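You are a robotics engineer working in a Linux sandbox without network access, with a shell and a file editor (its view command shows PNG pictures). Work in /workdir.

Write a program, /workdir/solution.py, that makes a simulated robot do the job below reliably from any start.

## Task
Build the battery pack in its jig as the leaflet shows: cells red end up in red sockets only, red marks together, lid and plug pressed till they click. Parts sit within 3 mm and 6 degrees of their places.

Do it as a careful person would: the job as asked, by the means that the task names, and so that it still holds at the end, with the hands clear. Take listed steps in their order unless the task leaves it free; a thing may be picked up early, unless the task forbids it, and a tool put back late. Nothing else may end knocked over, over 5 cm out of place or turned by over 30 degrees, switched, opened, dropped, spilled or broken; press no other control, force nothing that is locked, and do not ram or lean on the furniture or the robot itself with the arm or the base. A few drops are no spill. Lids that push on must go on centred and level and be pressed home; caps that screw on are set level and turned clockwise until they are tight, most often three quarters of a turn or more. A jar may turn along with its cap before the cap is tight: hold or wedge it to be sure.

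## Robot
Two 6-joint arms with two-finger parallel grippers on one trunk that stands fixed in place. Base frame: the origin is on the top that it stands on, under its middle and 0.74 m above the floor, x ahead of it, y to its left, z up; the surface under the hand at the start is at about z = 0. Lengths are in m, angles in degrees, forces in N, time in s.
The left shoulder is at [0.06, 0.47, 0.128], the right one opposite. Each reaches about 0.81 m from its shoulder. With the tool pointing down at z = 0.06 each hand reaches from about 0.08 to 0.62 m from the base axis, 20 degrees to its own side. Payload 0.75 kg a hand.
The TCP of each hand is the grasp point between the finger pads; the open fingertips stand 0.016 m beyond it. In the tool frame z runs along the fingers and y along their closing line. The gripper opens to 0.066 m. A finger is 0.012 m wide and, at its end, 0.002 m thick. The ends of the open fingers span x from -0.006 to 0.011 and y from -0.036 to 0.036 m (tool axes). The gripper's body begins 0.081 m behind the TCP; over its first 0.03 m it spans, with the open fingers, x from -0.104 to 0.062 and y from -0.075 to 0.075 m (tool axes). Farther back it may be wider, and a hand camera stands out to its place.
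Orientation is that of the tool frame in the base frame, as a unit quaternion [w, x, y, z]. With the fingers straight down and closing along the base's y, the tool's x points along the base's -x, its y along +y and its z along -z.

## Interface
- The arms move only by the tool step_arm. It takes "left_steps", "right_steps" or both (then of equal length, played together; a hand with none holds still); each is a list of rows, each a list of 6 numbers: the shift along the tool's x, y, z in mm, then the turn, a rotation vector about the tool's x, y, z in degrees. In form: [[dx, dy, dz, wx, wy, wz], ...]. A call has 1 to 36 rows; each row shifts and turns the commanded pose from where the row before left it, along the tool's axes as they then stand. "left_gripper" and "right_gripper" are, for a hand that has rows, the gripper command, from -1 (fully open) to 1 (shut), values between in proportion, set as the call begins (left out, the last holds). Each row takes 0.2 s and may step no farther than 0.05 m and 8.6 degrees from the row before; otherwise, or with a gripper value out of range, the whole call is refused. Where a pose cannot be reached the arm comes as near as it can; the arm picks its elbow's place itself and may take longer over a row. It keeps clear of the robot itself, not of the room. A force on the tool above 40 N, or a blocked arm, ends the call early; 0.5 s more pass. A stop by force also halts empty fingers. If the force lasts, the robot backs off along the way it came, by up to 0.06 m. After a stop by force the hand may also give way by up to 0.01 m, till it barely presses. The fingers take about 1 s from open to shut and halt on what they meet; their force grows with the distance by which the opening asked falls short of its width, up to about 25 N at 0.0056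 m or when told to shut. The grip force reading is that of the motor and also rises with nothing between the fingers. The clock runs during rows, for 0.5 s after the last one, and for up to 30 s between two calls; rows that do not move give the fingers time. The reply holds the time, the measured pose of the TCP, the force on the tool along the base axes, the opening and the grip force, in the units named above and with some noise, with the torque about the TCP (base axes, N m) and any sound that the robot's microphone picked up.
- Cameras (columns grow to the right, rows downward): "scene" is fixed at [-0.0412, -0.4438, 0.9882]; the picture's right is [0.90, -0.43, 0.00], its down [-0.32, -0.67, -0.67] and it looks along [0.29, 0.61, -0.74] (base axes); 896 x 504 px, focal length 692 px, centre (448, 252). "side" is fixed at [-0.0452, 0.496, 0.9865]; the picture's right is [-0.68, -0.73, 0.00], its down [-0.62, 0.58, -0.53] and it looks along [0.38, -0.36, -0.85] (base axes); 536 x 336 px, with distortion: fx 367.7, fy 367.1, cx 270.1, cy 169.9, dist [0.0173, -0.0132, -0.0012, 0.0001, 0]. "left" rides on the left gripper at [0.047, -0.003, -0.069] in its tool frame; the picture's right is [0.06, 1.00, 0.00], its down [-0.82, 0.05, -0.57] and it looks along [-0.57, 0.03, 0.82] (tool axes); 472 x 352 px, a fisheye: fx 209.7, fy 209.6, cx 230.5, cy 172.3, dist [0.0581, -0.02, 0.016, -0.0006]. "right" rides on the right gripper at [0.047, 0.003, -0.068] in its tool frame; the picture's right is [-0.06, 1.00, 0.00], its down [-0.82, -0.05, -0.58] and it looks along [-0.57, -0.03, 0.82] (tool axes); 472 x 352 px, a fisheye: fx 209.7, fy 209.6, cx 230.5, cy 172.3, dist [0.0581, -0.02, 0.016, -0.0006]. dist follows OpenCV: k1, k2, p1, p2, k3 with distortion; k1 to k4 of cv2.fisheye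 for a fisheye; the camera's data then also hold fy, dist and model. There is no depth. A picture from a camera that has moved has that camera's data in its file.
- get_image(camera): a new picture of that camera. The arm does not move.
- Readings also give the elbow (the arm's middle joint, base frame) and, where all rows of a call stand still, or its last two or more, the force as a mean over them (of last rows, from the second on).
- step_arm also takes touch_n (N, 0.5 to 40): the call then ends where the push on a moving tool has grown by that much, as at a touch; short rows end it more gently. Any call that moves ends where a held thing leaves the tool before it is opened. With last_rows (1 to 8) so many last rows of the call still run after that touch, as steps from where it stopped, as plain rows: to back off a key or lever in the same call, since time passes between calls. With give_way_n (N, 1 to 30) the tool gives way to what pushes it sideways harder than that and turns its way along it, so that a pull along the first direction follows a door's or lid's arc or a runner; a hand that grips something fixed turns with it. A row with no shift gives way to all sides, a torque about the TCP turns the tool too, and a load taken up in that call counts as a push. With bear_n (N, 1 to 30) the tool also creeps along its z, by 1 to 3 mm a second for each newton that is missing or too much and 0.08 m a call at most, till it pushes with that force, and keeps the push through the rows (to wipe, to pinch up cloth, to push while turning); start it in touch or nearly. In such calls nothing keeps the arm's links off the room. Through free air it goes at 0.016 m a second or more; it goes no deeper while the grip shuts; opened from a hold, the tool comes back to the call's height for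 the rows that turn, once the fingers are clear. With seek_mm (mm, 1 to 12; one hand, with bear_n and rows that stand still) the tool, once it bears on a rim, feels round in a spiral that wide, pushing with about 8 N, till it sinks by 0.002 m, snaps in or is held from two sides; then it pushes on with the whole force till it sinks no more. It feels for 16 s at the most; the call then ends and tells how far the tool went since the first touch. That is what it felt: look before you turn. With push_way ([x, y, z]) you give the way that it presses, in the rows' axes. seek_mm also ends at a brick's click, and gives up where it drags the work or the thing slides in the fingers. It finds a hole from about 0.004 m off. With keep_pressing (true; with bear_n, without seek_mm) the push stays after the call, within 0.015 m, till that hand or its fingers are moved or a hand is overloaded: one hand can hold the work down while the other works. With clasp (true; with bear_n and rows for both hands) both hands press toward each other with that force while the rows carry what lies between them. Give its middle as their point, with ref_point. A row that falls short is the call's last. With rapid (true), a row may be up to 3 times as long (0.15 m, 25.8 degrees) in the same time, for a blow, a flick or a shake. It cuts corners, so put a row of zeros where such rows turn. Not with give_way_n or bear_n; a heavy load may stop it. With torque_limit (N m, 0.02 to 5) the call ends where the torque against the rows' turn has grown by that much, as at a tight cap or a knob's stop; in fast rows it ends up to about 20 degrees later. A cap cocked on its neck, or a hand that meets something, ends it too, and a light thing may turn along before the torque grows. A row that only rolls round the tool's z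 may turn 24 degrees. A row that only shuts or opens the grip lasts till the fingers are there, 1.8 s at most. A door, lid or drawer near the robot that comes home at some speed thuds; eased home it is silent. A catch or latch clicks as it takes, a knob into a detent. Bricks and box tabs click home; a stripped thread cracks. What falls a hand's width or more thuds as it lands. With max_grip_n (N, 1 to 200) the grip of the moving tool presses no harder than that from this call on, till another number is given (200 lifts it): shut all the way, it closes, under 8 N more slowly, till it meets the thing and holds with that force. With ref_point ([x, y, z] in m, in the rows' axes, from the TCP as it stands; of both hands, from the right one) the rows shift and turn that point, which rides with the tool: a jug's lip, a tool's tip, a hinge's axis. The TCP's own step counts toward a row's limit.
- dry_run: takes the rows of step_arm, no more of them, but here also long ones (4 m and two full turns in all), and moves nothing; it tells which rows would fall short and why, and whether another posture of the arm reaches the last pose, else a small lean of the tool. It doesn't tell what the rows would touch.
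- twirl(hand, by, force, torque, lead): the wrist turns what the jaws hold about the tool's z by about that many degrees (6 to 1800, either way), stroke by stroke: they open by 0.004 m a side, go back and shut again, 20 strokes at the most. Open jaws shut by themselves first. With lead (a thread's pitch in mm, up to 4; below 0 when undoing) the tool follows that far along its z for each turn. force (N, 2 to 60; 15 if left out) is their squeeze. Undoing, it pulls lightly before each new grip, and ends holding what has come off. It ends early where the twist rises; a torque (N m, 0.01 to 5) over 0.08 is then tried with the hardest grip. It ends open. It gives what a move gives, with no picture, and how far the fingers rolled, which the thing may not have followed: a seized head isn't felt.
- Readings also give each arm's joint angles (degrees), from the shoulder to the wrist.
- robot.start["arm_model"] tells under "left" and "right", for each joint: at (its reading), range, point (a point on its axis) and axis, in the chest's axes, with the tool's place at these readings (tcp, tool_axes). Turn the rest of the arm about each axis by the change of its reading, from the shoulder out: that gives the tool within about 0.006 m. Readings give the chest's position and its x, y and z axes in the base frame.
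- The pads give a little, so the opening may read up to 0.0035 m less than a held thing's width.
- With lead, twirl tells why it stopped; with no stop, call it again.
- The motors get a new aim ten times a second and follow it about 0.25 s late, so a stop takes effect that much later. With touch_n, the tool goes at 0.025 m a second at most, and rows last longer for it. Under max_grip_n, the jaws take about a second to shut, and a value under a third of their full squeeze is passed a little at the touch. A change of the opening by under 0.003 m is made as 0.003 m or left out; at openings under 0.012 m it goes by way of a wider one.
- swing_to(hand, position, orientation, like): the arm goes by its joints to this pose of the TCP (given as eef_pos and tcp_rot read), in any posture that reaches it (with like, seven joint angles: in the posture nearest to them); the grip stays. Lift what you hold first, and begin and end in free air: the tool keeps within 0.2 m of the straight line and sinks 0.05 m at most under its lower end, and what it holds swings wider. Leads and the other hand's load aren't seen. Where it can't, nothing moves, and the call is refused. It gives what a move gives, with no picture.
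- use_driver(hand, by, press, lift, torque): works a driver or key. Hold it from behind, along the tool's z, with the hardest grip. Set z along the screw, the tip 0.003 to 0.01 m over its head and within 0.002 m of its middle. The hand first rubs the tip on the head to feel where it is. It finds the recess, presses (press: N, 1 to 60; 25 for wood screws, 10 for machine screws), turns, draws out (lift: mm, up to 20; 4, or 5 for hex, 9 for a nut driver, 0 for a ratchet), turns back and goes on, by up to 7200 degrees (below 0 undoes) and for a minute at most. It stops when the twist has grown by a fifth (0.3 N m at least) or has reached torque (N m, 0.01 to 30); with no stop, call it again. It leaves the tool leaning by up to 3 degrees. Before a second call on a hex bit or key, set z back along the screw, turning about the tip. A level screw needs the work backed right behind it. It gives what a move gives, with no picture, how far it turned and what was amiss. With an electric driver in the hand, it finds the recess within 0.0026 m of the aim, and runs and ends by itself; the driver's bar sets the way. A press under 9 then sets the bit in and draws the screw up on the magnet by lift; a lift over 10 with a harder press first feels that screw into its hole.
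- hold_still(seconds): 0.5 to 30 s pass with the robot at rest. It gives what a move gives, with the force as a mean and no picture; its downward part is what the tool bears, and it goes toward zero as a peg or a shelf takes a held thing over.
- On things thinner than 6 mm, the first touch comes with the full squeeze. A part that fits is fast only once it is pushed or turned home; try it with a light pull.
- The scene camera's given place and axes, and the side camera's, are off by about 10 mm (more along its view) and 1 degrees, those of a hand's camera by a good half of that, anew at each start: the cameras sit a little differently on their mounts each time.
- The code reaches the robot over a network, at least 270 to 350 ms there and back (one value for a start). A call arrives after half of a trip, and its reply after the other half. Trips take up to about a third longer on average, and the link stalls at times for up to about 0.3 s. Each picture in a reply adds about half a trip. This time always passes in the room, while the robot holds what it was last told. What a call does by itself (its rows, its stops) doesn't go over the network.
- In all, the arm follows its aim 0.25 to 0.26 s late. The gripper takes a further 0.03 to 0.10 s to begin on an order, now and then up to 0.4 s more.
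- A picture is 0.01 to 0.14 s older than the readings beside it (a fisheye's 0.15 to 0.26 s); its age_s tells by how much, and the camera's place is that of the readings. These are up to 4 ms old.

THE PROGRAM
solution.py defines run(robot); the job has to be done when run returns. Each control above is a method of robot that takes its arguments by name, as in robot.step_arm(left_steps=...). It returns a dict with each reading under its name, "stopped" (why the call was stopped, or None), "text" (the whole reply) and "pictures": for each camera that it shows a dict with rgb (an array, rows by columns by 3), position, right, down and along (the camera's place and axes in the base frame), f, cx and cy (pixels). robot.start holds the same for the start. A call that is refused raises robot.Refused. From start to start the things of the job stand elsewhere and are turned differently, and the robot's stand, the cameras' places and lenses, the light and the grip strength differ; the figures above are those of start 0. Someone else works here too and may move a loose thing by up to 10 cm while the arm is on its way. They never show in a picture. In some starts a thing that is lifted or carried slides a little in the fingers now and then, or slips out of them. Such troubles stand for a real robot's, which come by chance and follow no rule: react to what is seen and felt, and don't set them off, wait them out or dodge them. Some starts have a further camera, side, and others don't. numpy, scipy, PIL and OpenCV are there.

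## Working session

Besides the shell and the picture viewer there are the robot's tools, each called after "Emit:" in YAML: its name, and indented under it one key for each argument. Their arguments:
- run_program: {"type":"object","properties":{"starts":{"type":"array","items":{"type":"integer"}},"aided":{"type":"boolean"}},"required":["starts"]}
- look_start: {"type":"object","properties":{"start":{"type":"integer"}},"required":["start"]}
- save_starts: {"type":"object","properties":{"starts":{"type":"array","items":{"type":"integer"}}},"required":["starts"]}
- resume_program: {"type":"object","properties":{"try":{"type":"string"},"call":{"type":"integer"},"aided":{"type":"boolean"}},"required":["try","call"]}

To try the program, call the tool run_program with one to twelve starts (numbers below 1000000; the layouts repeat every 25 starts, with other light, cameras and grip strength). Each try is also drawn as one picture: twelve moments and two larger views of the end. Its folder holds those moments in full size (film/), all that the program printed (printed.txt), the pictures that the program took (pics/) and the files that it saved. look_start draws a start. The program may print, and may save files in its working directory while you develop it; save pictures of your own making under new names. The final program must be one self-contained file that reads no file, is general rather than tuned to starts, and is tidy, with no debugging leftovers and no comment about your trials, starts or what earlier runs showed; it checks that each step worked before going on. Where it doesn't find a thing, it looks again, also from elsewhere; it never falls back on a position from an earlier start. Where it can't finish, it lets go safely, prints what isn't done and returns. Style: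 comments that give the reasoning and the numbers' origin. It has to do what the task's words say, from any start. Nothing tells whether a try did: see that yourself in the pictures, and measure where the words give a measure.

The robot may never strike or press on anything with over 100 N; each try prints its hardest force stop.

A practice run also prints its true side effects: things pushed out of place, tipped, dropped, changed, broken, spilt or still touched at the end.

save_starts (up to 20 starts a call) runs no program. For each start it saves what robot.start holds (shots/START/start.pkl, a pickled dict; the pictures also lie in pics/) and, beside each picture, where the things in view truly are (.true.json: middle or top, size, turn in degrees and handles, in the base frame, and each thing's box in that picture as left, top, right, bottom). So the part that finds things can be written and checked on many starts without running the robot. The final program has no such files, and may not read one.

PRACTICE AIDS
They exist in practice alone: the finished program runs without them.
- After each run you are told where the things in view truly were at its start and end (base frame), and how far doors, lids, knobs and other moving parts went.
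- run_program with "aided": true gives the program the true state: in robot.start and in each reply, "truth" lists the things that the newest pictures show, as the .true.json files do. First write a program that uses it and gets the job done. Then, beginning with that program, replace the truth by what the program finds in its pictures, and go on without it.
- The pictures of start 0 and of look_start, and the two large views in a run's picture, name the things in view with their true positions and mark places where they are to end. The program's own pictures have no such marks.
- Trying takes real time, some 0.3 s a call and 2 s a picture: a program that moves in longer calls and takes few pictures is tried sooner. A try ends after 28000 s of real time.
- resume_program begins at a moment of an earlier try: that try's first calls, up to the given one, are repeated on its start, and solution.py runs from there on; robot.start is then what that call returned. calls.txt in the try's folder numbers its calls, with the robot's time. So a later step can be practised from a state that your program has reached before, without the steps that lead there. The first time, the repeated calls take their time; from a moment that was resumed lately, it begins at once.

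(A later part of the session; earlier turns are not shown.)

```bash
cd /workdir && cat src/c_view.py src/d_parts.py
```

```text
# ---------------------------------------------------------------- pictures of the hand camera

# Finger edges in mm in the tool frame, y counted outward from the pad; fitted to pictures.
FINGER_EDGES = [((14.86, 15.0, -15), (8.84, 1.74, 15), 24),
                ((5, 0.1, 18.03), (-5, 0.1, 9.24), 6), ((-1.54, 0.1, 14), (-19.18, 5.04, -35), 30)]
FINGER_OUTLINE = np.array([(-2, 0, 15.5), (8.5, 0, 15.5), (8.8, 1.8, 15.5), (14.9, 15, -15), (17, 24, -24),
                           (17, 45, -30), (17, 150, -35), (-60, 150, -75), (-60, 6, -62), (-19.2, 5, -35),
                           (-2, 0, 15.5)]) * MM
# Brightness, red against green, yellow against blue: edges are sought in these three.
CONTRAST = np.array([[0.2, 0.2, 0.2], [0.8, -0.8, 0], [0.4, 0.4, -0.8]], np.float32)


def ramp(value, zero, one):
    return np.clip((value - zero) / (one - zero), 0, 1)


class View:
    """A picture with the joint readings it was taken at, so that it follows a later calibration."""

    def __init__(self, data, arm):
        self.arm, self.q, self.opening = arm, arm.q.copy(), arm.opening
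        self.rgb = data["rgb"].astype(np.float32)
        self.focal = np.array([data["f"], data["fy"]])
        self.centre = np.array([data["cx"], data["cy"]])
        self.lens = data["dist"]
        self.contrast = cv2.GaussianBlur(self.rgb @ CONTRAST.T, (0, 0), 0.7)
        self.update()

    def update(self):
        self.camera = self.arm.true(self.q) @ self.arm.mount
        clear = np.zeros(self.rgb.shape[:2], np.uint8)
        cv2.circle(clear, tuple(self.centre.round().astype(int).tolist()), 232, 1, -1)
        rim = np.vstack([np.linspace(a, b, 10) for a, b in zip(FINGER_OUTLINE, FINGER_OUTLINE[1:])])
        for side in (-1, 1):
            points = (rim + Y * self.opening / 2) * [1, side, 1]
            outline = self.project(apply(inv(self.arm.mount), points))
            cv2.fillPoly(clear, [outline.round().astype(np.int32)], 0)
        clear[310:] = 0
        self.clear = cv2.erode(clear, np.ones((7, 7)), borderValue=0).astype(np.float32)

    def distort(self, angle):
        k, a = self.lens, angle * angle
        return angle * (1 + a * (k[0] + a * (k[1] + a * (k[2] + a * k[3]))))

    def project(self, points):
        off_axis = np.hypot(points[..., 0], points[..., 1]) + 1e-12
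        radius = self.distort(np.minimum(np.arctan2(off_axis, points[..., 2]), 1.5))
        return points[..., :2] * (radius / off_axis)[..., None] * self.focal + self.centre

    def pixels(self, points):
        return self.project(apply(inv(self.camera), points))

    def rays(self, pixels):
        xy = (pixels - self.centre) / self.focal
        radius, table = norm(xy) + 1e-12, np.linspace(0, 1.5, 200)
        angle = np.interp(radius, self.distort(table), table)
        return np.concatenate([xy * (np.sin(angle) / radius)[..., None], np.cos(angle)[..., None]], -1)


def sample(image, pixels):
    grid = pixels.reshape(-1, pixels.shape[-2], 2).astype(np.float32)
    values = cv2.remap(image, grid, None, cv2.INTER_LINEAR, borderMode=cv2.BORDER_REPLICATE)
    return values.reshape(pixels.shape[:-1] + image.shape[2:])


def table_colour(views):
    """The blue mat fills most of the picture above the fingers; it serves as the white balance."""
    pixels = np.vstack([view.rgb[:110:3, 60:410:3].reshape(-1, 3) for view in views])
    return np.median(pixels[pixels[:, 2] > pixels[:, 0] + 15], axis=0)


TINTS = ("red", "yellow", "cyan", "pale", "dark", "mat")


def tints(view, table):
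    """How well each pixel fits each of the TINTS, from its ratios to the mat's colour."""
    r, g, b = np.log((cv2.GaussianBlur(view.rgb, (0, 0), 0.6) + 8) / (table + 8)).transpose(2, 0, 1)
    warm, yellow = r - g, g - b
    plain = ramp(warm, 0.5, 0.35) * ramp(yellow, 0.55, 0.4)
    return np.dstack([ramp(warm - yellow / 2, 0.22, 0.45),
                      ramp(yellow, 0.4, 0.62) * ramp(warm - yellow / 2, 0.3, 0.15),
                      ramp(warm, -0.08, -0.2),
                      plain * ramp(warm + yellow, 0.08, 0.18) * ramp(g, -0.35, -0.15),
                      plain * ramp(warm + yellow, 0.05, 0.18) * ramp(g, -0.05, -0.3),
                      ramp(np.abs(warm), 0.14, 0.08) * ramp(np.abs(yellow), 0.14, 0.08) * ramp(g, -1.2, -0.9)])


# ---------------------------------------------------------------- solid models and their edges

# Rough colours: only the direction of the change across an edge is used.
PAINT = dict(mat=(120, 152, 175), cream=(215, 213, 185), red=(235, 80, 70), dark=(70, 66, 62),
             black=(30, 26, 18), maroon=(140, 40, 20), yellow=(225, 190, 50), orange=(235, 170, 50),
             cyan=(90, 190, 245), steel=(200, 200, 200), white=(210, 210, 210), grey=(105, 100, 95))


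def box(x, y, bottom, top, half_x, half_y, paint):
    return False, (x, y, (bottom + top) / 2), (half_x, half_y, (top - bottom) / 2), paint


def rod(x, y, bottom, top, radius, paint):
    return True, (x, y, (bottom + top) / 2), (radius, radius, (top - bottom) / 2), paint


def walls(x, half_x, half_y, thick, bottom, top, paint):
    return [box(x + s * (half_x - thick / 2), 0, bottom, top, thick / 2, half_y, paint) for s in (1, -1)] + \
           [box(x, s * (half_y - thick / 2), bottom, top, half_x - thick, thick / 2, paint) for s in (1, -1)]


def segment(a, b, count):
    a, b = np.array(a, float), np.array(b, float)
    return np.linspace(a, b, count + 2)[1:-1], np.tile((b - a) / norm(b - a), (count, 1))


class Shape:
    """Upright boxes and rods (given in mm), with a point on every millimetre of their edges."""

    def __init__(self, solids, bevel=0):
        self.solids, self.bevel = solids, bevel * MM
        self.round = np.array([s[0] for s in solids])
        self.centre, self.half = (np.array([s[k] for s in solids], float) * MM for k in (1, 2))
        self.paint = np.array([PAINT[s[3]] for s in solids], float)
        edges = [(index, *edge) for index in range(len(solids)) for edge in self.edges_of(index)]
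        self.points, self.tangents = (np.vstack([e[k] for e in edges]) for k in (1, 2))
        self.owner, self.flank = (np.concatenate([np.full(len(e[1]), e[k]) for e in edges]) for k in (0, 3))
        skin = np.vstack([self.seen_from(way) for way in (X, Y)])
        self.sparse = skin[np.unique(np.round(skin / (4 * MM)), axis=0, return_index=True)[1]]
        self.middle, self.reach = (skin.max(0) + skin.min(0)) / 2, np.ptp(skin, axis=0) / 2
        self.radius = norm(skin - self.middle).max()

    def joined(self, part, T):
        """This shape with another one in it, which must stand square to it (or be round)."""
        return Shape(self.solids + [(round_, T[:3, :3] @ centre + T[:3, 3] / MM, half, paint)
                                    for round_, centre, half, paint in part.solids])

    def edges_of(self, index):
        centre, half = self.centre[index], self.half[index]
        count = np.maximum(2, 2 * half / MM).astype(int)
        corners = np.array([(1, -1), (1, 1), (-1, 1), (-1, -1), (1, -1)])
        printed = half[2] < 0.2 * MM
        for level in (1,) if printed else (1, -1):
            if self.round[index]:
                a = np.linspace(0, 2 * np.pi, 3 * count[0], endpoint=False)
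                yield (centre + half * np.c_[np.cos(a), np.sin(a), 0 * a + level],
                       np.c_[-np.sin(a), np.cos(a), 0 * a], 0)
            else:
                for k in range(4):
                    ends = [centre + half * [*corner, level] for corner in corners[k:k + 2]]
                    yield *segment(*ends, count[1 - k % 2]), 0
        if not printed:
            for corner, flank in zip(corners, (1, -1) if self.round[index] else (0, 0, 0, 0)):
                yield *segment(centre + half * [*corner, -1], centre + half * [*corner, 1], count[2]), flank

    def seen_from(self, eye):
        """The edge points, those on a rod's flanks moved to its outline as seen from the eye."""
        points, on = self.points.copy(), self.flank != 0
        centre, radius = self.centre[self.owner[on], :2], self.half[self.owner[on], 0]
        way = eye[:2] - centre
        a = np.arctan2(way[:, 1], way[:, 0]) + self.flank[on] * np.arccos(np.minimum(radius / norm(way), 0.999))
        points[on, :2] = centre + radius[:, None] * np.c_[np.cos(a), np.sin(a)]
        return points

    def rounded(self, k, eye):
        """How far rounding the boxes' edges shifts these edge points, as seen from the eye."""
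        out = np.sign(self.points[k] - self.centre[self.owner[k]]) * (self.tangents[k] == 0)
        across = np.cross(self.tangents[k], eye - self.points[k])
        across *= np.sign((across * out).sum(1, keepdims=True)) / norm(across)[:, None]
        outline = (across * out >= 0).all(1, keepdims=True)
        return self.bevel * (np.where(outline, across, out / np.sqrt(2)) - out)

    def distance(self, points):
        """From each point to the nearest solid; negative inside."""
        offset = np.abs(points[:, None] - self.centre)
        offset[:, self.round, 0] = norm(offset[:, self.round, :2])
        offset[:, self.round, 1] = 0
        offset -= self.half
        return (norm(np.maximum(offset, 0)) + np.minimum(offset.max(-1), 0)).min(1)

    def trace(self, eye, rays):
        """Distance, solid and face (2 is top or bottom) of each ray's first hit."""
        origin, rays = eye - self.centre, np.where(np.abs(rays) < 1e-9, 1e-9, rays)[:, None]
        a, b = (-self.half - origin) / rays, (self.half - origin) / rays
        near, far = np.minimum(a, b), np.maximum(a, b)
        level, along = (rays[..., :2] ** 2).sum(-1), (rays[..., :2] * origin[:, :2]).sum(-1)
        square = along ** 2 - level * ((origin[:, :2] ** 2).sum(-1) - self.half[:, 0] ** 2)
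        root = np.sqrt(np.maximum(square, 0))
        near[:, self.round, :2] = np.where(square > 0, (-along - root) / level, 9)[:, self.round, None]
        far[:, self.round, :2] = ((root - along) / level)[:, self.round, None]
        enter = near.max(-1)
        enter = np.where((enter < far.min(-1)) & (enter > 0), enter, np.inf)
        each, solid = np.arange(len(enter)), enter.argmin(1)
        return enter[each, solid], solid, near[each, solid].argmax(-1)


def gap(a, A, b, B, enough=0.015):
    """The least distance between two shapes, measured from the edges of each to the other."""
    least = enough
    if norm(apply(A, a.middle) - apply(B, b.middle)) < a.radius + b.radius + enough:
        for shape, points in ((a, apply(inv(A) @ B, b.sparse)), (b, apply(inv(B) @ A, a.sparse))):
            points = points[(np.abs(points - shape.middle) < shape.reach + enough).all(1)]
            if len(points):
                least = min(least, shape.distance(points).min())
    return least


def lowest(shape, T):
    return (shape.sparse @ T[2, :3]).min() + T[2, 3]


def highest(shape, T):
    return (shape.sparse @ T[2, :3]).max() + T[2, 3]


def render(scene, rays):
    """Depth and colour along the rays, and which solid of the scene's first shape each one meets."""
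    depth, owner = np.full(len(rays), np.inf), np.full(len(rays), -1)
    colour = np.tile(np.array(PAINT["mat"], float), (len(rays), 1))
    for k, (shape, T) in enumerate(scene):
        distance, solid, face = shape.trace(inv(T)[:3, 3], rays @ T[:3, :3])
        hit = distance < depth
        depth[hit], owner[hit] = distance[hit], solid[hit] if k == 0 else -1
        colour[hit] = (shape.paint[solid] * np.where(face == 2, 1, 0.65)[:, None])[hit]
    return depth, colour, owner


def visible_edges(view, shape, T, others, spacing=2.5):
    """The model's edge points that show in the view: point, pixel, normal and expected contrast."""
    T = inv(view.camera) @ T
    points = shape.seen_from(inv(T)[:3, 3])
    seen = apply(T, points)
    pixels = view.project(seen)
    tangent = view.project(apply(T, points + shape.tangents * MM)) - pixels
    length = norm(tangent) + 1e-9
    spaced = np.diff(np.floor(np.cumsum(length) / spacing), prepend=0) > 0
    k = np.flatnonzero(spaced & (sample(view.clear, pixels) > 0.9) & (seen[:, 2] > 0.005))
    normal = np.c_[-tangent[k, 1], tangent[k, 0]] / length[k, None]
    scene = [(shape, T)] + [(other, inv(view.camera) @ U) for other, U in others]
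    beside = np.vstack([pixels[k] - 0.15 * normal, pixels[k] + 0.15 * normal])
    depth, colour, owner = (a.reshape(2, len(k), *a.shape[1:]) for a in render(scene, view.rays(beside)))
    distance, own = norm(seen[k]), owner == shape.owner[k]
    outline = (own[0] != own[1]) & (own | (depth > distance)).all(0)
    corner = own.any(0) & (depth.max(0) > distance - 0.6 * MM) & (depth.min(0) > distance - 3 * MM)
    contrast = (colour[1] - colour[0]) @ CONTRAST.T
    contrast[norm(np.cross(*colour)) < 1, 1:] = 0  # between faces of one paint, gloss makes the hue unsure
    good = np.where(shape.flank[k] != 0, outline, corner) & (norm(contrast) > 12)
    points = points[k[good]] + shape.rounded(k[good], inv(T)[:3, 3])
    return points, view.project(apply(T, points)), normal[good], contrast[good]


def find_edges(image, pixels, normal, contrast, reach):
    """Offset along each normal to the best step of the expected kind, and a weight for it."""
    steps = np.arange(-reach - 1, reach + 1.01, 0.5)
    grid = pixels[:, None] + steps[:, None] * normal[:, None]
    aside = 0.8 * normal[:, None, ::-1] * [1, -1]
    profile = sample(image, grid + aside) + sample(image, grid - aside)
    slope, steps, size = (profile[:, 4:] - profile[:, :-4]) / 4, steps[2:-2], norm(contrast)[:, None]
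    rise = np.einsum("nsc,nc->ns", slope, contrast / size)
    likeness = rise / (norm(slope * (contrast != 0)[:, None]) + 1e-6)
    score = np.minimum(rise, size / 4) * np.maximum(likeness, 0) * np.exp(-0.5 * (steps / reach) ** 2)
    score = score[:, 1:-1] * ((rise[:, 1:-1] >= rise[:, :-2]) & (rise[:, 1:-1] > rise[:, 2:]))
    each, best = np.arange(len(score)), score.argmax(1) + 1
    a, b, c = (rise[each, best + k] for k in (-1, 0, 1))
    offset = steps[best] + 0.25 * np.clip((a - c) / np.minimum(a - 2 * b + c, -1e-6), -1, 1)
    return offset, ramp(b, 0, 15) * ((score.max(1) > 0) & (likeness[each, best] > 0.6) & (b > 2))


def edge_slopes(view, T, points, normal):
    """Pixels that each edge point moves along its normal for a small motion of its body."""
    seen = apply(T, points)
    here = view.project(seen)
    slope = np.stack([((view.project(seen + axis * 1e-6) - here) * normal).sum(1) * 1e6
                      for axis in np.eye(3)], 1) @ T[:3, :3]
    return np.c_[slope, np.cross(points, slope)]


class Fit:
    """A pose, the share of the model's edges that the pictures confirm, and its information matrix."""

    def __init__(self, T, quality=0.0, count=0, information=None):
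        self.T, self.quality, self.count, self.information = T, quality, count, information


def refine(measure, T, doubt, reaches):
    """Robust Gauss-Newton on edge offsets, looking for the edges in an ever narrower band."""
    start, prior = T, np.diag(np.array(doubt, float) ** -2)
    for reach in reaches:
        slopes, offset, weight = measure(T, reach)
        if len(offset) < 12:
            return Fit(start)
        step, moved = np.zeros(6), log6(inv(start) @ T)
        for round_ in range(5):
            scale = max(0.6, reach / (1 + round_) / 1.5)
            trust = weight / (1 + ((offset - slopes @ step) / scale) ** 2) ** 2 / max(1, scale) ** 2
            information = slopes.T @ (slopes * trust[:, None])
            step = np.linalg.solve(information + prior, slopes.T @ (trust * offset) - prior @ moved)
        T = T @ exp6(step)
    return Fit(T, np.mean((weight > 0) & (np.abs(offset - slopes @ step) < 1)), len(offset), information)


def track(shape, T, views, doubt, others=(), reaches=(8, 5, 3, 2, 2)):
    """Fit the shape's pose to the views; doubt is the first guess's spread in the shape's axes."""
    def measure(T, reach):
        found = [(np.zeros((0, 6)), np.zeros(0), np.zeros(0))]
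        for view in views:
            points, pixels, normal, contrast = visible_edges(view, shape, T, others)
            if len(points):
                found.append((edge_slopes(view, inv(view.camera) @ T, points, normal),
                              *find_edges(view.contrast, pixels, normal, contrast, reach)))
        return (np.concatenate(column) for column in zip(*found))
    return refine(measure, T, doubt, reaches)


def spread(shift_mm, lift_mm, tilt_deg, turn_deg):
    return np.r_[np.array([shift_mm, shift_mm, lift_mm]) * MM, np.array([tilt_deg, tilt_deg, turn_deg]) * DEG]
# ---------------------------------------------------------------- the parts

# All sizes are in mm, fitted to close pictures. A part's +x is the end with the red mark. Lower
# edges look about 2 mm higher than they are, and the models follow the look.
SOCKETS = [(25 * i, 12.3 * j, (i != 0) == (j == -1)) for i in (0, -1, 1) for j in (-1, 1)]  # x, y, red
STAND_HOLES = [(24 * j, 52 * i) for i in (-1, 0, 1) for j in (-1, 1)]
LID_SOCKET_X = -11.9

JIG = Shape([box(0, 0, 0, 8, 84.5, 54.5, "cream"), rod(72, 0, 8, 8.2, 6.5, "red"),
             *walls(0, 59.7, 35.3, 5, 8, 16.5, "cream")])
BASE = Shape([box(0, 0, 1.9, 8.6, 53.8, 29.3, "dark"), box(0, 0, 8.6, 30.8, 50.35, 25.83, "dark"),
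              *[rod(x, y, 30.8, 30.9, 12.9, "red") for x, y, red in SOCKETS if red],
              *[rod(x, y, 30.8, 31, *((9.6, "maroon") if red else (10.7, "black"))) for x, y, red in SOCKETS],
              rod(43.55, 0, 30.8, 78.9, 4.3, "red"), rod(43.55, 0, 78.9, 85.8, 2.75, "red"),
              rod(-43.55, 0, 30.8, 78.9, 4.3, "dark"), rod(-43.55, 0, 78.9, 85.8, 2.75, "dark")])
CASING = Shape(walls(0, 54.07, 29.6, 3.4, 1.8, 70.3, "yellow"))
LID = Shape([box(0, 0, 1.2, 12.8, 54, 29.4, "grey"), box(31.2, 0, 12.8, 13, 5.4, 27.6, "red"),
             rod(43.55, 0, 12.8, 13, 2.9, "black"), rod(-43.55, 0, 12.8, 13, 2.9, "black"),
             *walls(LID_SOCKET_X, 11.36, 7.59, 3.2, 12.8, 20.1, "orange"),
             box(LID_SOCKET_X, 0, 12.8, 13, 8.15, 4.4, "dark")])
# A cell and the plug have their origin in their middle, and +z toward the red end.
CELL = Shape([rod(0, 0, -35, 23.5, 10.4, "cyan"), rod(0, 0, 23.5, 34.5, 10.5, "red"),
              rod(0, 0, 34.5, 34.7, 4.1, "steel"), rod(0, 0, -35.2, -35, 8.5, "steel")])
PLUG = Shape([box(0, 0, -15, -0.3, 7.95, 3.95, "orange"), box(0, 0, -0.3, 15, 10.95, 6.95, "red")], bevel=1.4)
CELL_STAND = Shape([box(0, 0, 1, 22, 48.2, 78.2, "white"),
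                    *[rod(x, y, 22, 22.2, 11.3, "grey") for x, y in STAND_HOLES]])
PLUG_STAND = Shape([box(0, 0, 0, 5.5, 24.9, 19.9, "white"), *walls(0, 11.7, 7.9, 2.6, 5.5, 14, "white"),
                    box(0, 0, 5.5, 5.7, 9.1, 5.3, "grey")])
# Things that are only to be kept clear of.
LEAFLET = Shape([box(10, 0, 0, 330, 10, 215, "white")])
ARM_FOOT = Shape([rod(0, 0, 0, 12, 102, "black"), rod(0, 0, 12, 85, 70, "black"), rod(0, 0, 85, 165, 55, "black")])
CAMERA_POLE = Shape([rod(0, 0, 0, 60, 55, "black"), rod(0, 0, 60, 500, 35, "black")])
```

```bash
cd /workdir && cat src/e_find.py src/f_plan.py
```

```text
# ---------------------------------------------------------------- finding things

GRID = 2 * MM


def patch(half_x, half_y, step, x=0):
    xs, ys = (np.linspace(-h, h, max(1, round(2 * h / step) + 1)) for h in (half_x, half_y))
    return np.array([(x + a, b) for a in xs for b in ys])


def frame(half_x, half_y, step):
    points = patch(half_x, half_y, step)
    return points[(np.abs(points) >= [half_x, half_y]).any(1)]


def ring(radius, count, x=0, y=0):
    a = np.arange(count) * 2 * np.pi / count
    return np.c_[x + radius * np.cos(a), y + radius * np.sin(a)]


class Chart:
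    """The views' tints, laid on level planes and averaged: they agree only where a surface truly is."""

    def __init__(self, views, table, low, high):
        self.views, self.planes = views, {}
        self.tints = [np.dstack([tints(view, table), np.ones_like(view.clear)]) * view.clear[..., None]
                      for view in views]
        self.places = np.stack(np.meshgrid(*(np.arange(a, b, GRID) for a, b in zip(low, high)), indexing="ij"), -1)

    def plane(self, height):
        """Each tint's share at every place so many mm up; a view counts the more the steeper it looks."""
        if height not in self.planes:
            points = np.dstack([self.places, np.full(self.places.shape[:2], height * MM)])
            total = np.zeros((*points.shape[:2], len(TINTS) + 1), np.float32)
            for view, shades in zip(self.views, self.tints):
                eye = view.camera[:3, 3]
                near = np.ix_(*(np.abs(axis - at) < 0.35 for axis, at in zip((points[:, 0, 0], points[0, :, 1]), eye)))
                if points[near].size:
                    steepness = np.maximum(eye[2] - height * MM, 0) / norm(eye - points[near])
                    total[near] += sample(shades, view.pixels(points[near])) * steepness[..., None] ** 6
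            self.planes[height] = total[..., :-1] / (total[..., -1:] + 0.005)
        return self.planes[height]

    def map(self, names, height):
        return np.minimum(sum(self.plane(height)[..., TINTS.index(name)] for name in names.split()), 1)

    def search(self, pattern, yaws, count, apart, level=0):
        """The best places for a pattern of (tint, height, weight, points), as (score, x, y, yaw)."""
        rows, columns = self.places.shape[:2]
        margin = int(max(norm(points).max() for *_, points in pattern) * MM / GRID) + 1
        padded = [np.pad(self.map(tint, height + level), margin) for tint, height, _, _ in pattern]
        best, turn, found = np.full((rows, columns), -9.0), np.zeros((rows, columns)), []
        for yaw in yaws:
            score = np.zeros((rows, columns), np.float32)
            for plane, (_, _, weight, points) in zip(padded, pattern):
                cells = np.round(points @ rot(Z * yaw)[:2, :2].T * MM / GRID).astype(int) + margin
                score += weight / len(points) * sum(plane[i:i + rows, j:j + columns] for i, j in cells)
            turn[score > best] = yaw
            best = np.maximum(best, score)
        for _ in range(count):
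            at = np.unravel_index(best.argmax(), best.shape)
            found.append((float(best[at]), *self.places[at], turn[at]))
            best[norm(self.places - self.places[at]) < apart] = -9
        return found


def turns(step, span=360):
    return np.arange(0, span, step) * DEG


def discs(places, radius, count):
    return np.vstack([ring(radius, count, x, y) for x, y in places])


class Kind:
    """A thing in one way of resting: its model, its pose over its spot on the table, and its look.

    The pattern lists (tints, height in mm, weight, points in mm); a perfect match scores 1.
    """

    def __init__(self, name, shape, pattern, yaws, rest=np.eye(4), doubt=spread(4, 2, 1, 8), least=0.4):
        self.name, self.shape, self.pattern, self.yaws = name, shape, pattern, yaws
        self.rest, self.least = rest, least
        axes = np.abs(rest[:3, :3].T)
        self.doubt = np.r_[axes @ doubt[:3], axes @ doubt[3:]]


def tipped(shape, turn_deg):
    """The pose of a shape that has fallen over by this rotation vector, with its middle over the spot."""
    T = pose(rot(turn_deg * DEG))
    return shifted(T, -np.r_[apply(T, shape.middle)[:2], lowest(shape, T) - MM])


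ON_ITS_SIDE = rot(Y * np.pi / 2) @ rot(Z * np.pi / 2)
RED_SOCKETS = [(x, y) for x, y, red in SOCKETS if red]
BLACK_SOCKETS = [(x, y) for x, y, red in SOCKETS if not red]
THE_JIG = Kind("jig", JIG, [("pale", 8, 0.8, frame(78, 48, 20)), ("pale", 8, -0.6, frame(93, 63, 25)),
                            ("red", 8, 0.2, ring(3, 4, 72))], turns(10))
KINDS = [
    Kind("cell stand", CELL_STAND, [("pale", 22, 1, frame(42, 72, 20)), ("pale", 22, -0.6, frame(56, 86, 20)),
                                    ("pale", 22, -0.3, discs(STAND_HOLES, 4, 3))], turns(6, 180), least=0.3),
    Kind("plug stand", PLUG_STAND, [("pale", 6, 1, frame(20, 15, 10)), ("pale", 6, -1, frame(33, 28, 12))],
         turns(10, 180)),
    Kind("base", BASE, [("dark pale", 31, 0.4, frame(46, 22, 14)), ("red", 31, 0.4, discs(RED_SOCKETS, 11, 6)),
                        ("red", 31, -0.3, discs(BLACK_SOCKETS, 7, 3)), ("red", 66, 0.2, ring(0, 1, 43.5)),
                        ("mat", 31, -0.4, patch(44, 20, 20))], turns(8)),
    Kind("casing", CASING, [("yellow", 62, 0.3, frame(52, 28, 13)), ("yellow", 35, 0.4, frame(52, 28, 13)),
                            ("yellow", 8, 0.3, frame(52, 28, 13)), ("yellow", 70, -0.4, frame(62, 38, 15))],
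         turns(6, 180)),
    Kind("lid", LID, [("dark pale", 13, 0.4, frame(48, 24, 16)), ("red", 13, 0.3, patch(0, 22, 11, 31)),
                      ("yellow", 20, 0.3, frame(10, 6, 6) + [LID_SOCKET_X, 0]),
                      ("dark red", 13, -0.3, frame(61, 36, 20))], turns(8)),
    Kind("cell", CELL, [("red", 70, 0.6, ring(7.5, 8)), ("cyan red", 36, 0.4, ring(5, 4)),
                        ("red", 70, -0.5, ring(17, 10))], turns(360), pose(p=Z * 0.036), spread(4, 3, 1, 1)),
    Kind("cell", CELL, [("cyan", 36, 0.6, ring(6, 6)), ("pale dark", 74, 0.4, ring(4, 6)),
                        ("cyan", 74, -0.4, ring(17, 10)), ("red", 70, -1, ring(7.5, 8))],
         turns(360), pose(rot(X * np.pi), Z * 0.039), spread(4, 3, 1, 1), least=0.3),
    Kind("cell", CELL, [("cyan", 12, 0.6, patch(24, 5, 8, -6)), ("red", 12, 0.4, patch(2, 5, 4, 29)),
                        ("cyan red", 12, -0.6, frame(43, 18, 12))],
         turns(10), pose(ON_ITS_SIDE, Z * 0.0105), spread(4, 5, 6, 8)),
    # The plug lies on its broad or its narrow side, or leans on something between the two.
    *[Kind("plug", PLUG, [("red", top, 0.5, patch(4, half, 4, 7)), ("yellow", top - 2, 0.5, patch(4, half - 3, 4, -7)),
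                          ("red yellow", top - 1, -0.5, frame(22, half + 11, 9))],
           turns(15), pose(ON_ITS_SIDE @ rot(Z * roll * DEG), Z * (top - 8) * MM), spread(4, 5, 12, 12))
      for roll, top, half in ((0, 16, 7), (90, 20, 5), (45, 20, 7), (-45, 20, 7))],
]
# How else a part may lie after a fall. The base's flange props it up by 9 degrees.
FALLEN = [
    Kind("casing", CASING, [("yellow", 59, 1, patch(48, 29, 12)), ("yellow", 59, -0.5, frame(62, 43, 15))],
         turns(8, 180), tipped(CASING, X * 90), spread(4, 3, 3, 8), least=0.3),
    Kind("casing", CASING, [("yellow", 108, 1, patch(29, 24, 12)), ("yellow", 108, -0.5, frame(43, 38, 15))],
         turns(8, 180), tipped(CASING, Y * 90), spread(4, 3, 3, 8), least=0.3),
    *[Kind("base", BASE, [("dark", 55, 0.6, patch(46, 8, 8) + [0, 24 * side]), ("dark", 55, -0.4, patch(30, 8, 8) - [0, 20 * side]),
                          ("red", 24, 0.4, patch(0, 14, 7, 43.5) - [0, 18 * side])],
           turns(8), tipped(BASE, X * 99 * side), spread(4, 3, 5, 8), least=0.3) for side in (1, -1)],
]
# Heights in mm that it may land on: mat, jig, cell stand, base, cells or casing, lid.
LEVELS = (0, 8, 22, 39, 86, 99)
WANTED = {"cell stand": 1, "plug stand": 1, "base": 1, "casing": 1, "lid": 1, "cell": 6, "plug": 1}
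BENCH = (0.0, -0.2), (0.7, 0.56)
# The leaflet's board is 420 mm wide and leans back by 36 degrees from its foot.
LEAFLET_PATTERN = [("pale", 8, 0.5, patch(0, 205, 10, 6)), ("mat", 8, -0.5, patch(0, 205, 10, 6)),
                   ("mat", 0, 0.5, patch(0, 205, 10, -6))]
LEAFLET_LEAN = pose(rot(Y * 36 * DEG))


class Thing:
    def __init__(self, name, shape, T):
        self.name, self.shape, self.T = name, shape, T

    @property
    def middle(self):
        return apply(self.T, self.shape.middle)


def neighbours(things, T, but=None, within=0.15):
    return [(t.shape, t.T) for t in things if t is not but and norm(t.middle - T[:3, 3]) < within]


def best_views(views, point, count):
    """The views that show the point, nearest first."""
    showing = [view for view in views if sample(view.clear, view.pixels(point[None]))[0] > 0.5]
    return sorted(showing, key=lambda view: norm(view.camera[:3, 3] - point))[:count]


def label_ink(T, views):
    """The edges of a lying casing don't tell its foot, but its label does: the first line is
    38 mm long and 44 mm from the foot. This is how much darker that stretch is than its row."""
    x = np.linspace(-38, 38, 39)
    row = apply(T, np.c_[x, np.full(39, 29.6 * np.sign(T[2, 1])), np.full(39, 44)] * MM)
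    shades = [sample(v.rgb, v.pixels(row)).sum(1) for v in views if sample(v.clear, v.pixels(row)).min() > 0.5]
    return sum(shade[np.abs(x) > 22].mean() - shade[np.abs(x) < 17].mean() for shade in shades)


def detect(chart, kinds, count, known, level=0):
    """Up to count things of these kinds: places with the right colours where the edges fit, too.

    Above the mat a thing must rest on a known one, and it may well lean.
    """
    found = []
    for kind in kinds:
        for score, x, y, yaw in chart.search(kind.pattern, kind.yaws, WANTED[kind.name] + 2, 0.02, level):
            T = flat(x, y, level * MM, yaw) @ kind.rest
            if score > kind.least and (not level or any(gap(kind.shape, T, t.shape, t.T) < 0.01 for t in known)):
                views = best_views(chart.views, apply(T, kind.shape.middle), 4)
                fit = track(kind.shape, T, views, kind.doubt * (3 if level else 1), neighbours(known, T))
                if kind.shape is CASING and abs(fit.T[2, 1]) > 0.8:
                    fit.T = max((fit.T, fit.T @ pose(rot(Y * np.pi), Z * 0.072)), key=lambda T: label_ink(T, views))
                if fit.quality > 0.45:
                    found.append((score + fit.quality, Thing(kind.name, kind.shape, fit.T)))
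    chosen = []
    for _, thing in sorted(found, key=lambda f: -f[0]):
        if len(chosen) < count and all(overlap(thing, other) < 0.25 for other in known + chosen):
            chosen.append(thing)
    return chosen


def overlap(thing, other):
    """The share of a thing's edges that lie in or on another thing."""
    return np.mean(other.shape.distance(apply(inv(other.T) @ thing.T, thing.shape.sparse)) < 1 * MM) \
        if thing.name != "cell" or other.name != "cell stand" else 0


# ---------------------------------------------------------------- calibration

def fit_fingers(views):
    """Where the open fingers lie before the camera. Their edges stay put in a mean of many pictures."""
    view, image = views[0], np.mean([v.contrast for v in views], axis=0)
    lines = [(segment(*(np.array(ends) * MM + Y * view.opening / 2) * [1, side, 1], count), side)
             for side in (-1, 1) for *ends, count in FINGER_EDGES]
    points = np.vstack([line[0] for line, _ in lines])
    tangents = np.vstack([line[1] * -side for line, side in lines])
    brighter = np.tile([60.0, 0, 0], (len(points), 1))

    def edges(T):
        pixels = view.project(apply(T, points))
        along = view.project(apply(T, points + tangents * MM)) - pixels
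        return pixels, along[:, ::-1] * [1, -1] / norm(along)[:, None]

    def sharpness(T):
        pixels, normal = edges(T)
        return np.minimum(sample(image, pixels + 3 * normal) - sample(image, pixels - 3 * normal), 30)[:, 0].sum()

    def measure(T, reach):
        pixels, normal = edges(T)
        return edge_slopes(view, T, points, normal), *find_edges(image, pixels, normal, brighter, reach)

    # The camera may sit 10 mm beside its nominal place and 20 mm before or behind it.
    shifts = [(x, y, z) for x in range(-10, 11, 2) for y in range(-10, 11, 2) for z in range(-20, 21, 4)]
    T = max((shifted(inv(MOUNT), np.array(shift) * MM) for shift in shifts), key=sharpness)
    return refine(measure, T, spread(10, 10, 2, 3), (10, 6, 4, 3, 2, 2))


def calibrate(arm, sightings, fingers, jig):
    """Solve for joint offsets, flex and camera mount so that all sightings show one and the same jig.

    The waist's offset only turns the whole scene and is left at zero. Returns the jig's pose
    and how far off each sighting remains.
    """
    scale = np.r_[0.05, 0.05, 0.3, [0.015] * 3, [0.03] * 3, 0.03, 0.03, 0.07, 0.05, 0.05, 0.01, 0.01, 0.05, 0.05, 0.02]
    floor = np.diag(spread(0.2, 0.2, 0.06, 0.06) ** 2)

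    def whiten(fit):
        return np.linalg.cholesky(np.linalg.inv(np.linalg.inv(fit.information + np.eye(6)) + floor)).T

    def errors(z):
        x = z * scale
        arm.mount, arm.offset, arm.flex = MOUNT @ exp6(x[3:9]), np.r_[0, x[9:14]], np.r_[0, x[14:18], 0]
        place = jig @ flat(x[0], x[1], 0, x[2])
        return place, [log6(inv(pose(fit.T[:3, :3], fit.T[:3, 3] * (1 + x[18]))) @ inv(arm.true(q) @ arm.mount) @ place)
                       for q, fit in sightings] + [log6(inv(fingers.T) @ inv(arm.mount))]

    weights = [whiten(fit) for _, fit in sightings] + [whiten(fingers)]
    best = least_squares(lambda z: np.r_[np.concatenate([w @ e for w, e in zip(weights, errors(z)[1])]), z],
                         np.zeros(len(scale)), loss="soft_l1", f_scale=2, max_nfev=30)
    place, left = errors(best.x)
    return place, np.array([norm(w @ e) for w, e in zip(weights, left)]), best.x * scale
# ---------------------------------------------------------------- choosing a grasp

# A finger as a stack of boxes in mm, from its outline in the hand camera: z from and to, x from
# and to, y from and to (outward from the pad).
FINGER = [(13, 15.6, -1.8, 8.8, 0, 3), (9, 13, -3.5, 10, 0, 4.5), (2, 9, -6.5, 12, 0.5, 7.5),
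          (-6, 2, -9, 13.5, 1.5, 11), (-15, -6, -12, 15, 2, 15), (-35, -15, -20, 22, 3, 28),
          (-81, -35, -30, 32, 5, 42)]
# The gripper's body as the robot's description gives it, the camera and the wrist.
HAND_BODY = [box(-21, 0, -140, -81, 83, 75, "black"), box(47, 0, -90, -62, 15, 22, "black"),
             box(0, 0, -230, -140, 35, 35, "black")]
# The pads lean a little and meet a thing near their ends.
PINCH = np.array([3.5, 0, 12]) * MM
# Nothing loose is taller than the base with its posts (86 mm); the hand and its load travel above this.
TRAVEL = 0.105


@functools.cache
def hand_shape(opening):
    return Shape(HAND_BODY + [box((x0 + x1) / 2, side * (opening + y0 + y1) / 2, z0, z1,
                                  (x1 - x0) / 2, (y1 - y0) / 2, "black")
                              for side in (1, -1) for z0, z1, x0, x1, y0, y1 in FINGER])


def reachable(T):
    """Not stretched straight (0.606 m), off the joints' stops, and with the wrist clearly bent."""
    q = ik(T)
    return norm(wrist_of(T)) < 0.594 and q[4] > 17 * DEG and \
        bool(np.all((q > JOINT_MIN + 9 * DEG) & (q < JOINT_MAX - 9 * DEG)))


class Grasp:
    """The tool's pose in a thing's frame, the thing's width there and the opening to come with (mm).

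    A grasp that is not firm only serves to move the thing to a better spot.
    """

    def __init__(self, point, yaw, pitch, width, opening, cost, firm=True, frame=np.eye(4)):
        R = hand(yaw * DEG, pitch * DEG)
        self.T = frame @ pose(R, np.array(point) * MM - R @ PINCH)
        self.width, self.opening, self.cost, self.firm = width, opening, cost, firm


UPSIDE_DOWN = pose(rot(X * np.pi))
PITCHES = (0, -10, 10, -20, 20, -30, 30, -40, 40, -50, 50, -60, 60)


def raised(x, y, z, pitch):
    """A leaning fingertip's corner reaches lower, so the pinch goes up by as much."""
    return x, y, z + 4 * abs(np.sin(pitch * DEG))


@functools.cache
def grasps_of(name, red_up=True):
    if name == "cell":
        # By the top 10 mm, so that the fingers stay above the cells that are already in. For need
        # it is taken by the other end or the middle, to be laid down and taken anew.
        right, wrong = (np.eye(4), UPSIDE_DOWN) if red_up else (UPSIDE_DOWN, np.eye(4))
        ways = [(right, 28, pitch, abs(pitch) / 10, True) for pitch in (0, -15, 15, -30, 30, -45, 45, -55, 55)] + \
               [(wrong, 28, pitch, 12, False) for pitch in (-45, 45)] + \
               [(right, z, pitch, 9, False) for z in (-25, 0, 25) for pitch in (-110, -90, -70, 70, 90, 110)]
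        return [Grasp(raised(0, 0, z, pitch), yaw, pitch, 21, opening, cost + tight, firm, frame)
                for frame, z, pitch, cost, firm in ways for yaw in range(0, 360, 15) for opening, tight in ((40, 0), (30, 1))]
    if name == "plug":
        # Across the head and aslant: the hand leans one way to take it lying, the other to plug it in.
        # For need it is taken end to end, however it is rolled, and laid flat.
        return [Grasp((0, 0, 7.5), yaw, pitch, width, round(width) + room,
                      cost + (abs(abs(pitch) - 45) / 15 if firm else 4), firm)
                for yaw, width in ((90, 21.9), (-90, 21.9), (0, 13.9), (180, 13.9))
                for pitch in (*range(-100, -25, 5), *range(30, 101, 5))
                for room, cost in ((18, 0), (8, 1)) for firm in [abs(pitch) <= 60]] + \
               [Grasp((0, 0, 1), yaw, pitch, 30, 42, 5 + abs(pitch) / 10, False, pose(ON_ITS_SIDE.T @ rot(X * roll)))
                for yaw in (90, -90) for pitch in (0, -20, 20) for roll in turns(90)]
    # Across the width near the middle, so that it hangs level. For need by a post, wall or socket:
    # taken there aslant, even a part that lies on its side can be stood up.
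    height, width = {"base": (20, 51.7), "casing": (54, 59.2), "lid": (6, 58.8)}[name]
    handles = {"base": [((x, 0, 55), yaw, 8.6) for x in (-43.55, 43.55) for yaw in range(0, 360, 30)],
               "casing": [((x, 0, 60), yaw, 3.2) for x in (-52.5, 52.5) for yaw in (90, -90)] +
                         [((0, y, 60), yaw, 3.2) for y in (-28, 28) for yaw in (0, 180)],
               "lid": [((LID_SOCKET_X, 0, 18.5), yaw, 22.7 if yaw % 180 else 15.2) for yaw in (0, 90, 180, 270)]}
    return [Grasp(raised(x, 0, height, pitch), yaw, pitch, width, FULL_OPENING,
                  (abs(pitch) + abs(x)) / 10 + (0 if firm else 1), firm)
            for x in (0, -10, 10, -25, 25) for yaw in (0, 180) for pitch in PITCHES
            for firm in [abs(pitch) <= 20 and abs(x) <= 10]] + \
           [Grasp(raised(*point, pitch), yaw, pitch, width, round(width) + 16, 5 + abs(pitch) / 10, False)
            for point, yaw, width in handles[name] for pitch in PITCHES]


def strain(T, rise, opening, obstacles, grasped=None):
    """What speaks against coming straight down to this pose from rise above it; inf if it can't be.

    The finger boxes are a little generous, so a tight spot is dear rather than forbidden.
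    """
    shape = hand_shape(opening)
    if lowest(shape, T) < 0.5 * MM or not (reachable(T) and reachable(shifted(T, Z * rise))):
        return np.inf
    if grasped and gap(shape, T, *grasped) < 1.5 * MM:
        return np.inf
    room = 0.015
    for up in np.array([0, 12, 25, 45, 70]) * MM:
        room = min([room] + [gap(shape, shifted(T, Z * up), *obstacle) for obstacle in obstacles])
        if room < -0.5 * MM:
            return np.inf
    q = ik(T)
    return 0.016 / (room + MM) - 1 + abs(q[5]) / 2 + abs(q[3]) + 3 * ramp(norm(wrist_of(T)), 0.56, 0.594)


def best_grasp(thing, grasps, obstacles):
    """The cheapest grasp and its cost; None if there is none."""
    best, least = None, np.inf
    for grasp in sorted(grasps, key=lambda g: g.cost):
        if grasp.cost < least:
            cost = grasp.cost + strain(thing.T @ grasp.T, TRAVEL, grasp.opening, obstacles, (thing.shape, thing.T))
            if cost < least:
                best, least = grasp, cost
    return best, least


def resting_poses(thing):
    """Ways to set the thing down in the open part of the mat, the nearest and least changed first."""
    rests = {"cell": [np.eye(3), UPSIDE_DOWN[:3, :3], ON_ITS_SIDE],
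             "plug": [ON_ITS_SIDE, ON_ITS_SIDE @ rot(Z * np.pi)]}.get(thing.name, [np.eye(3)])
    poses = [flat(x, y, 0, yaw) @ pose(R, -Z * lowest(thing.shape, pose(R)) * (thing.name in ("cell", "plug")))
             for x in np.arange(0.16, 0.49, 0.02) for y in np.arange(-0.02, 0.45, 0.02)
             if 0.24 < norm((x, y) - SHOULDER[:2]) < 0.53 for yaw in turns(30) for R in rests]
    return sorted(poses, key=lambda T: norm((T - thing.T)[:2, 3]) + 0.03 * norm((T - thing.T)[:3, :3].ravel()))
```

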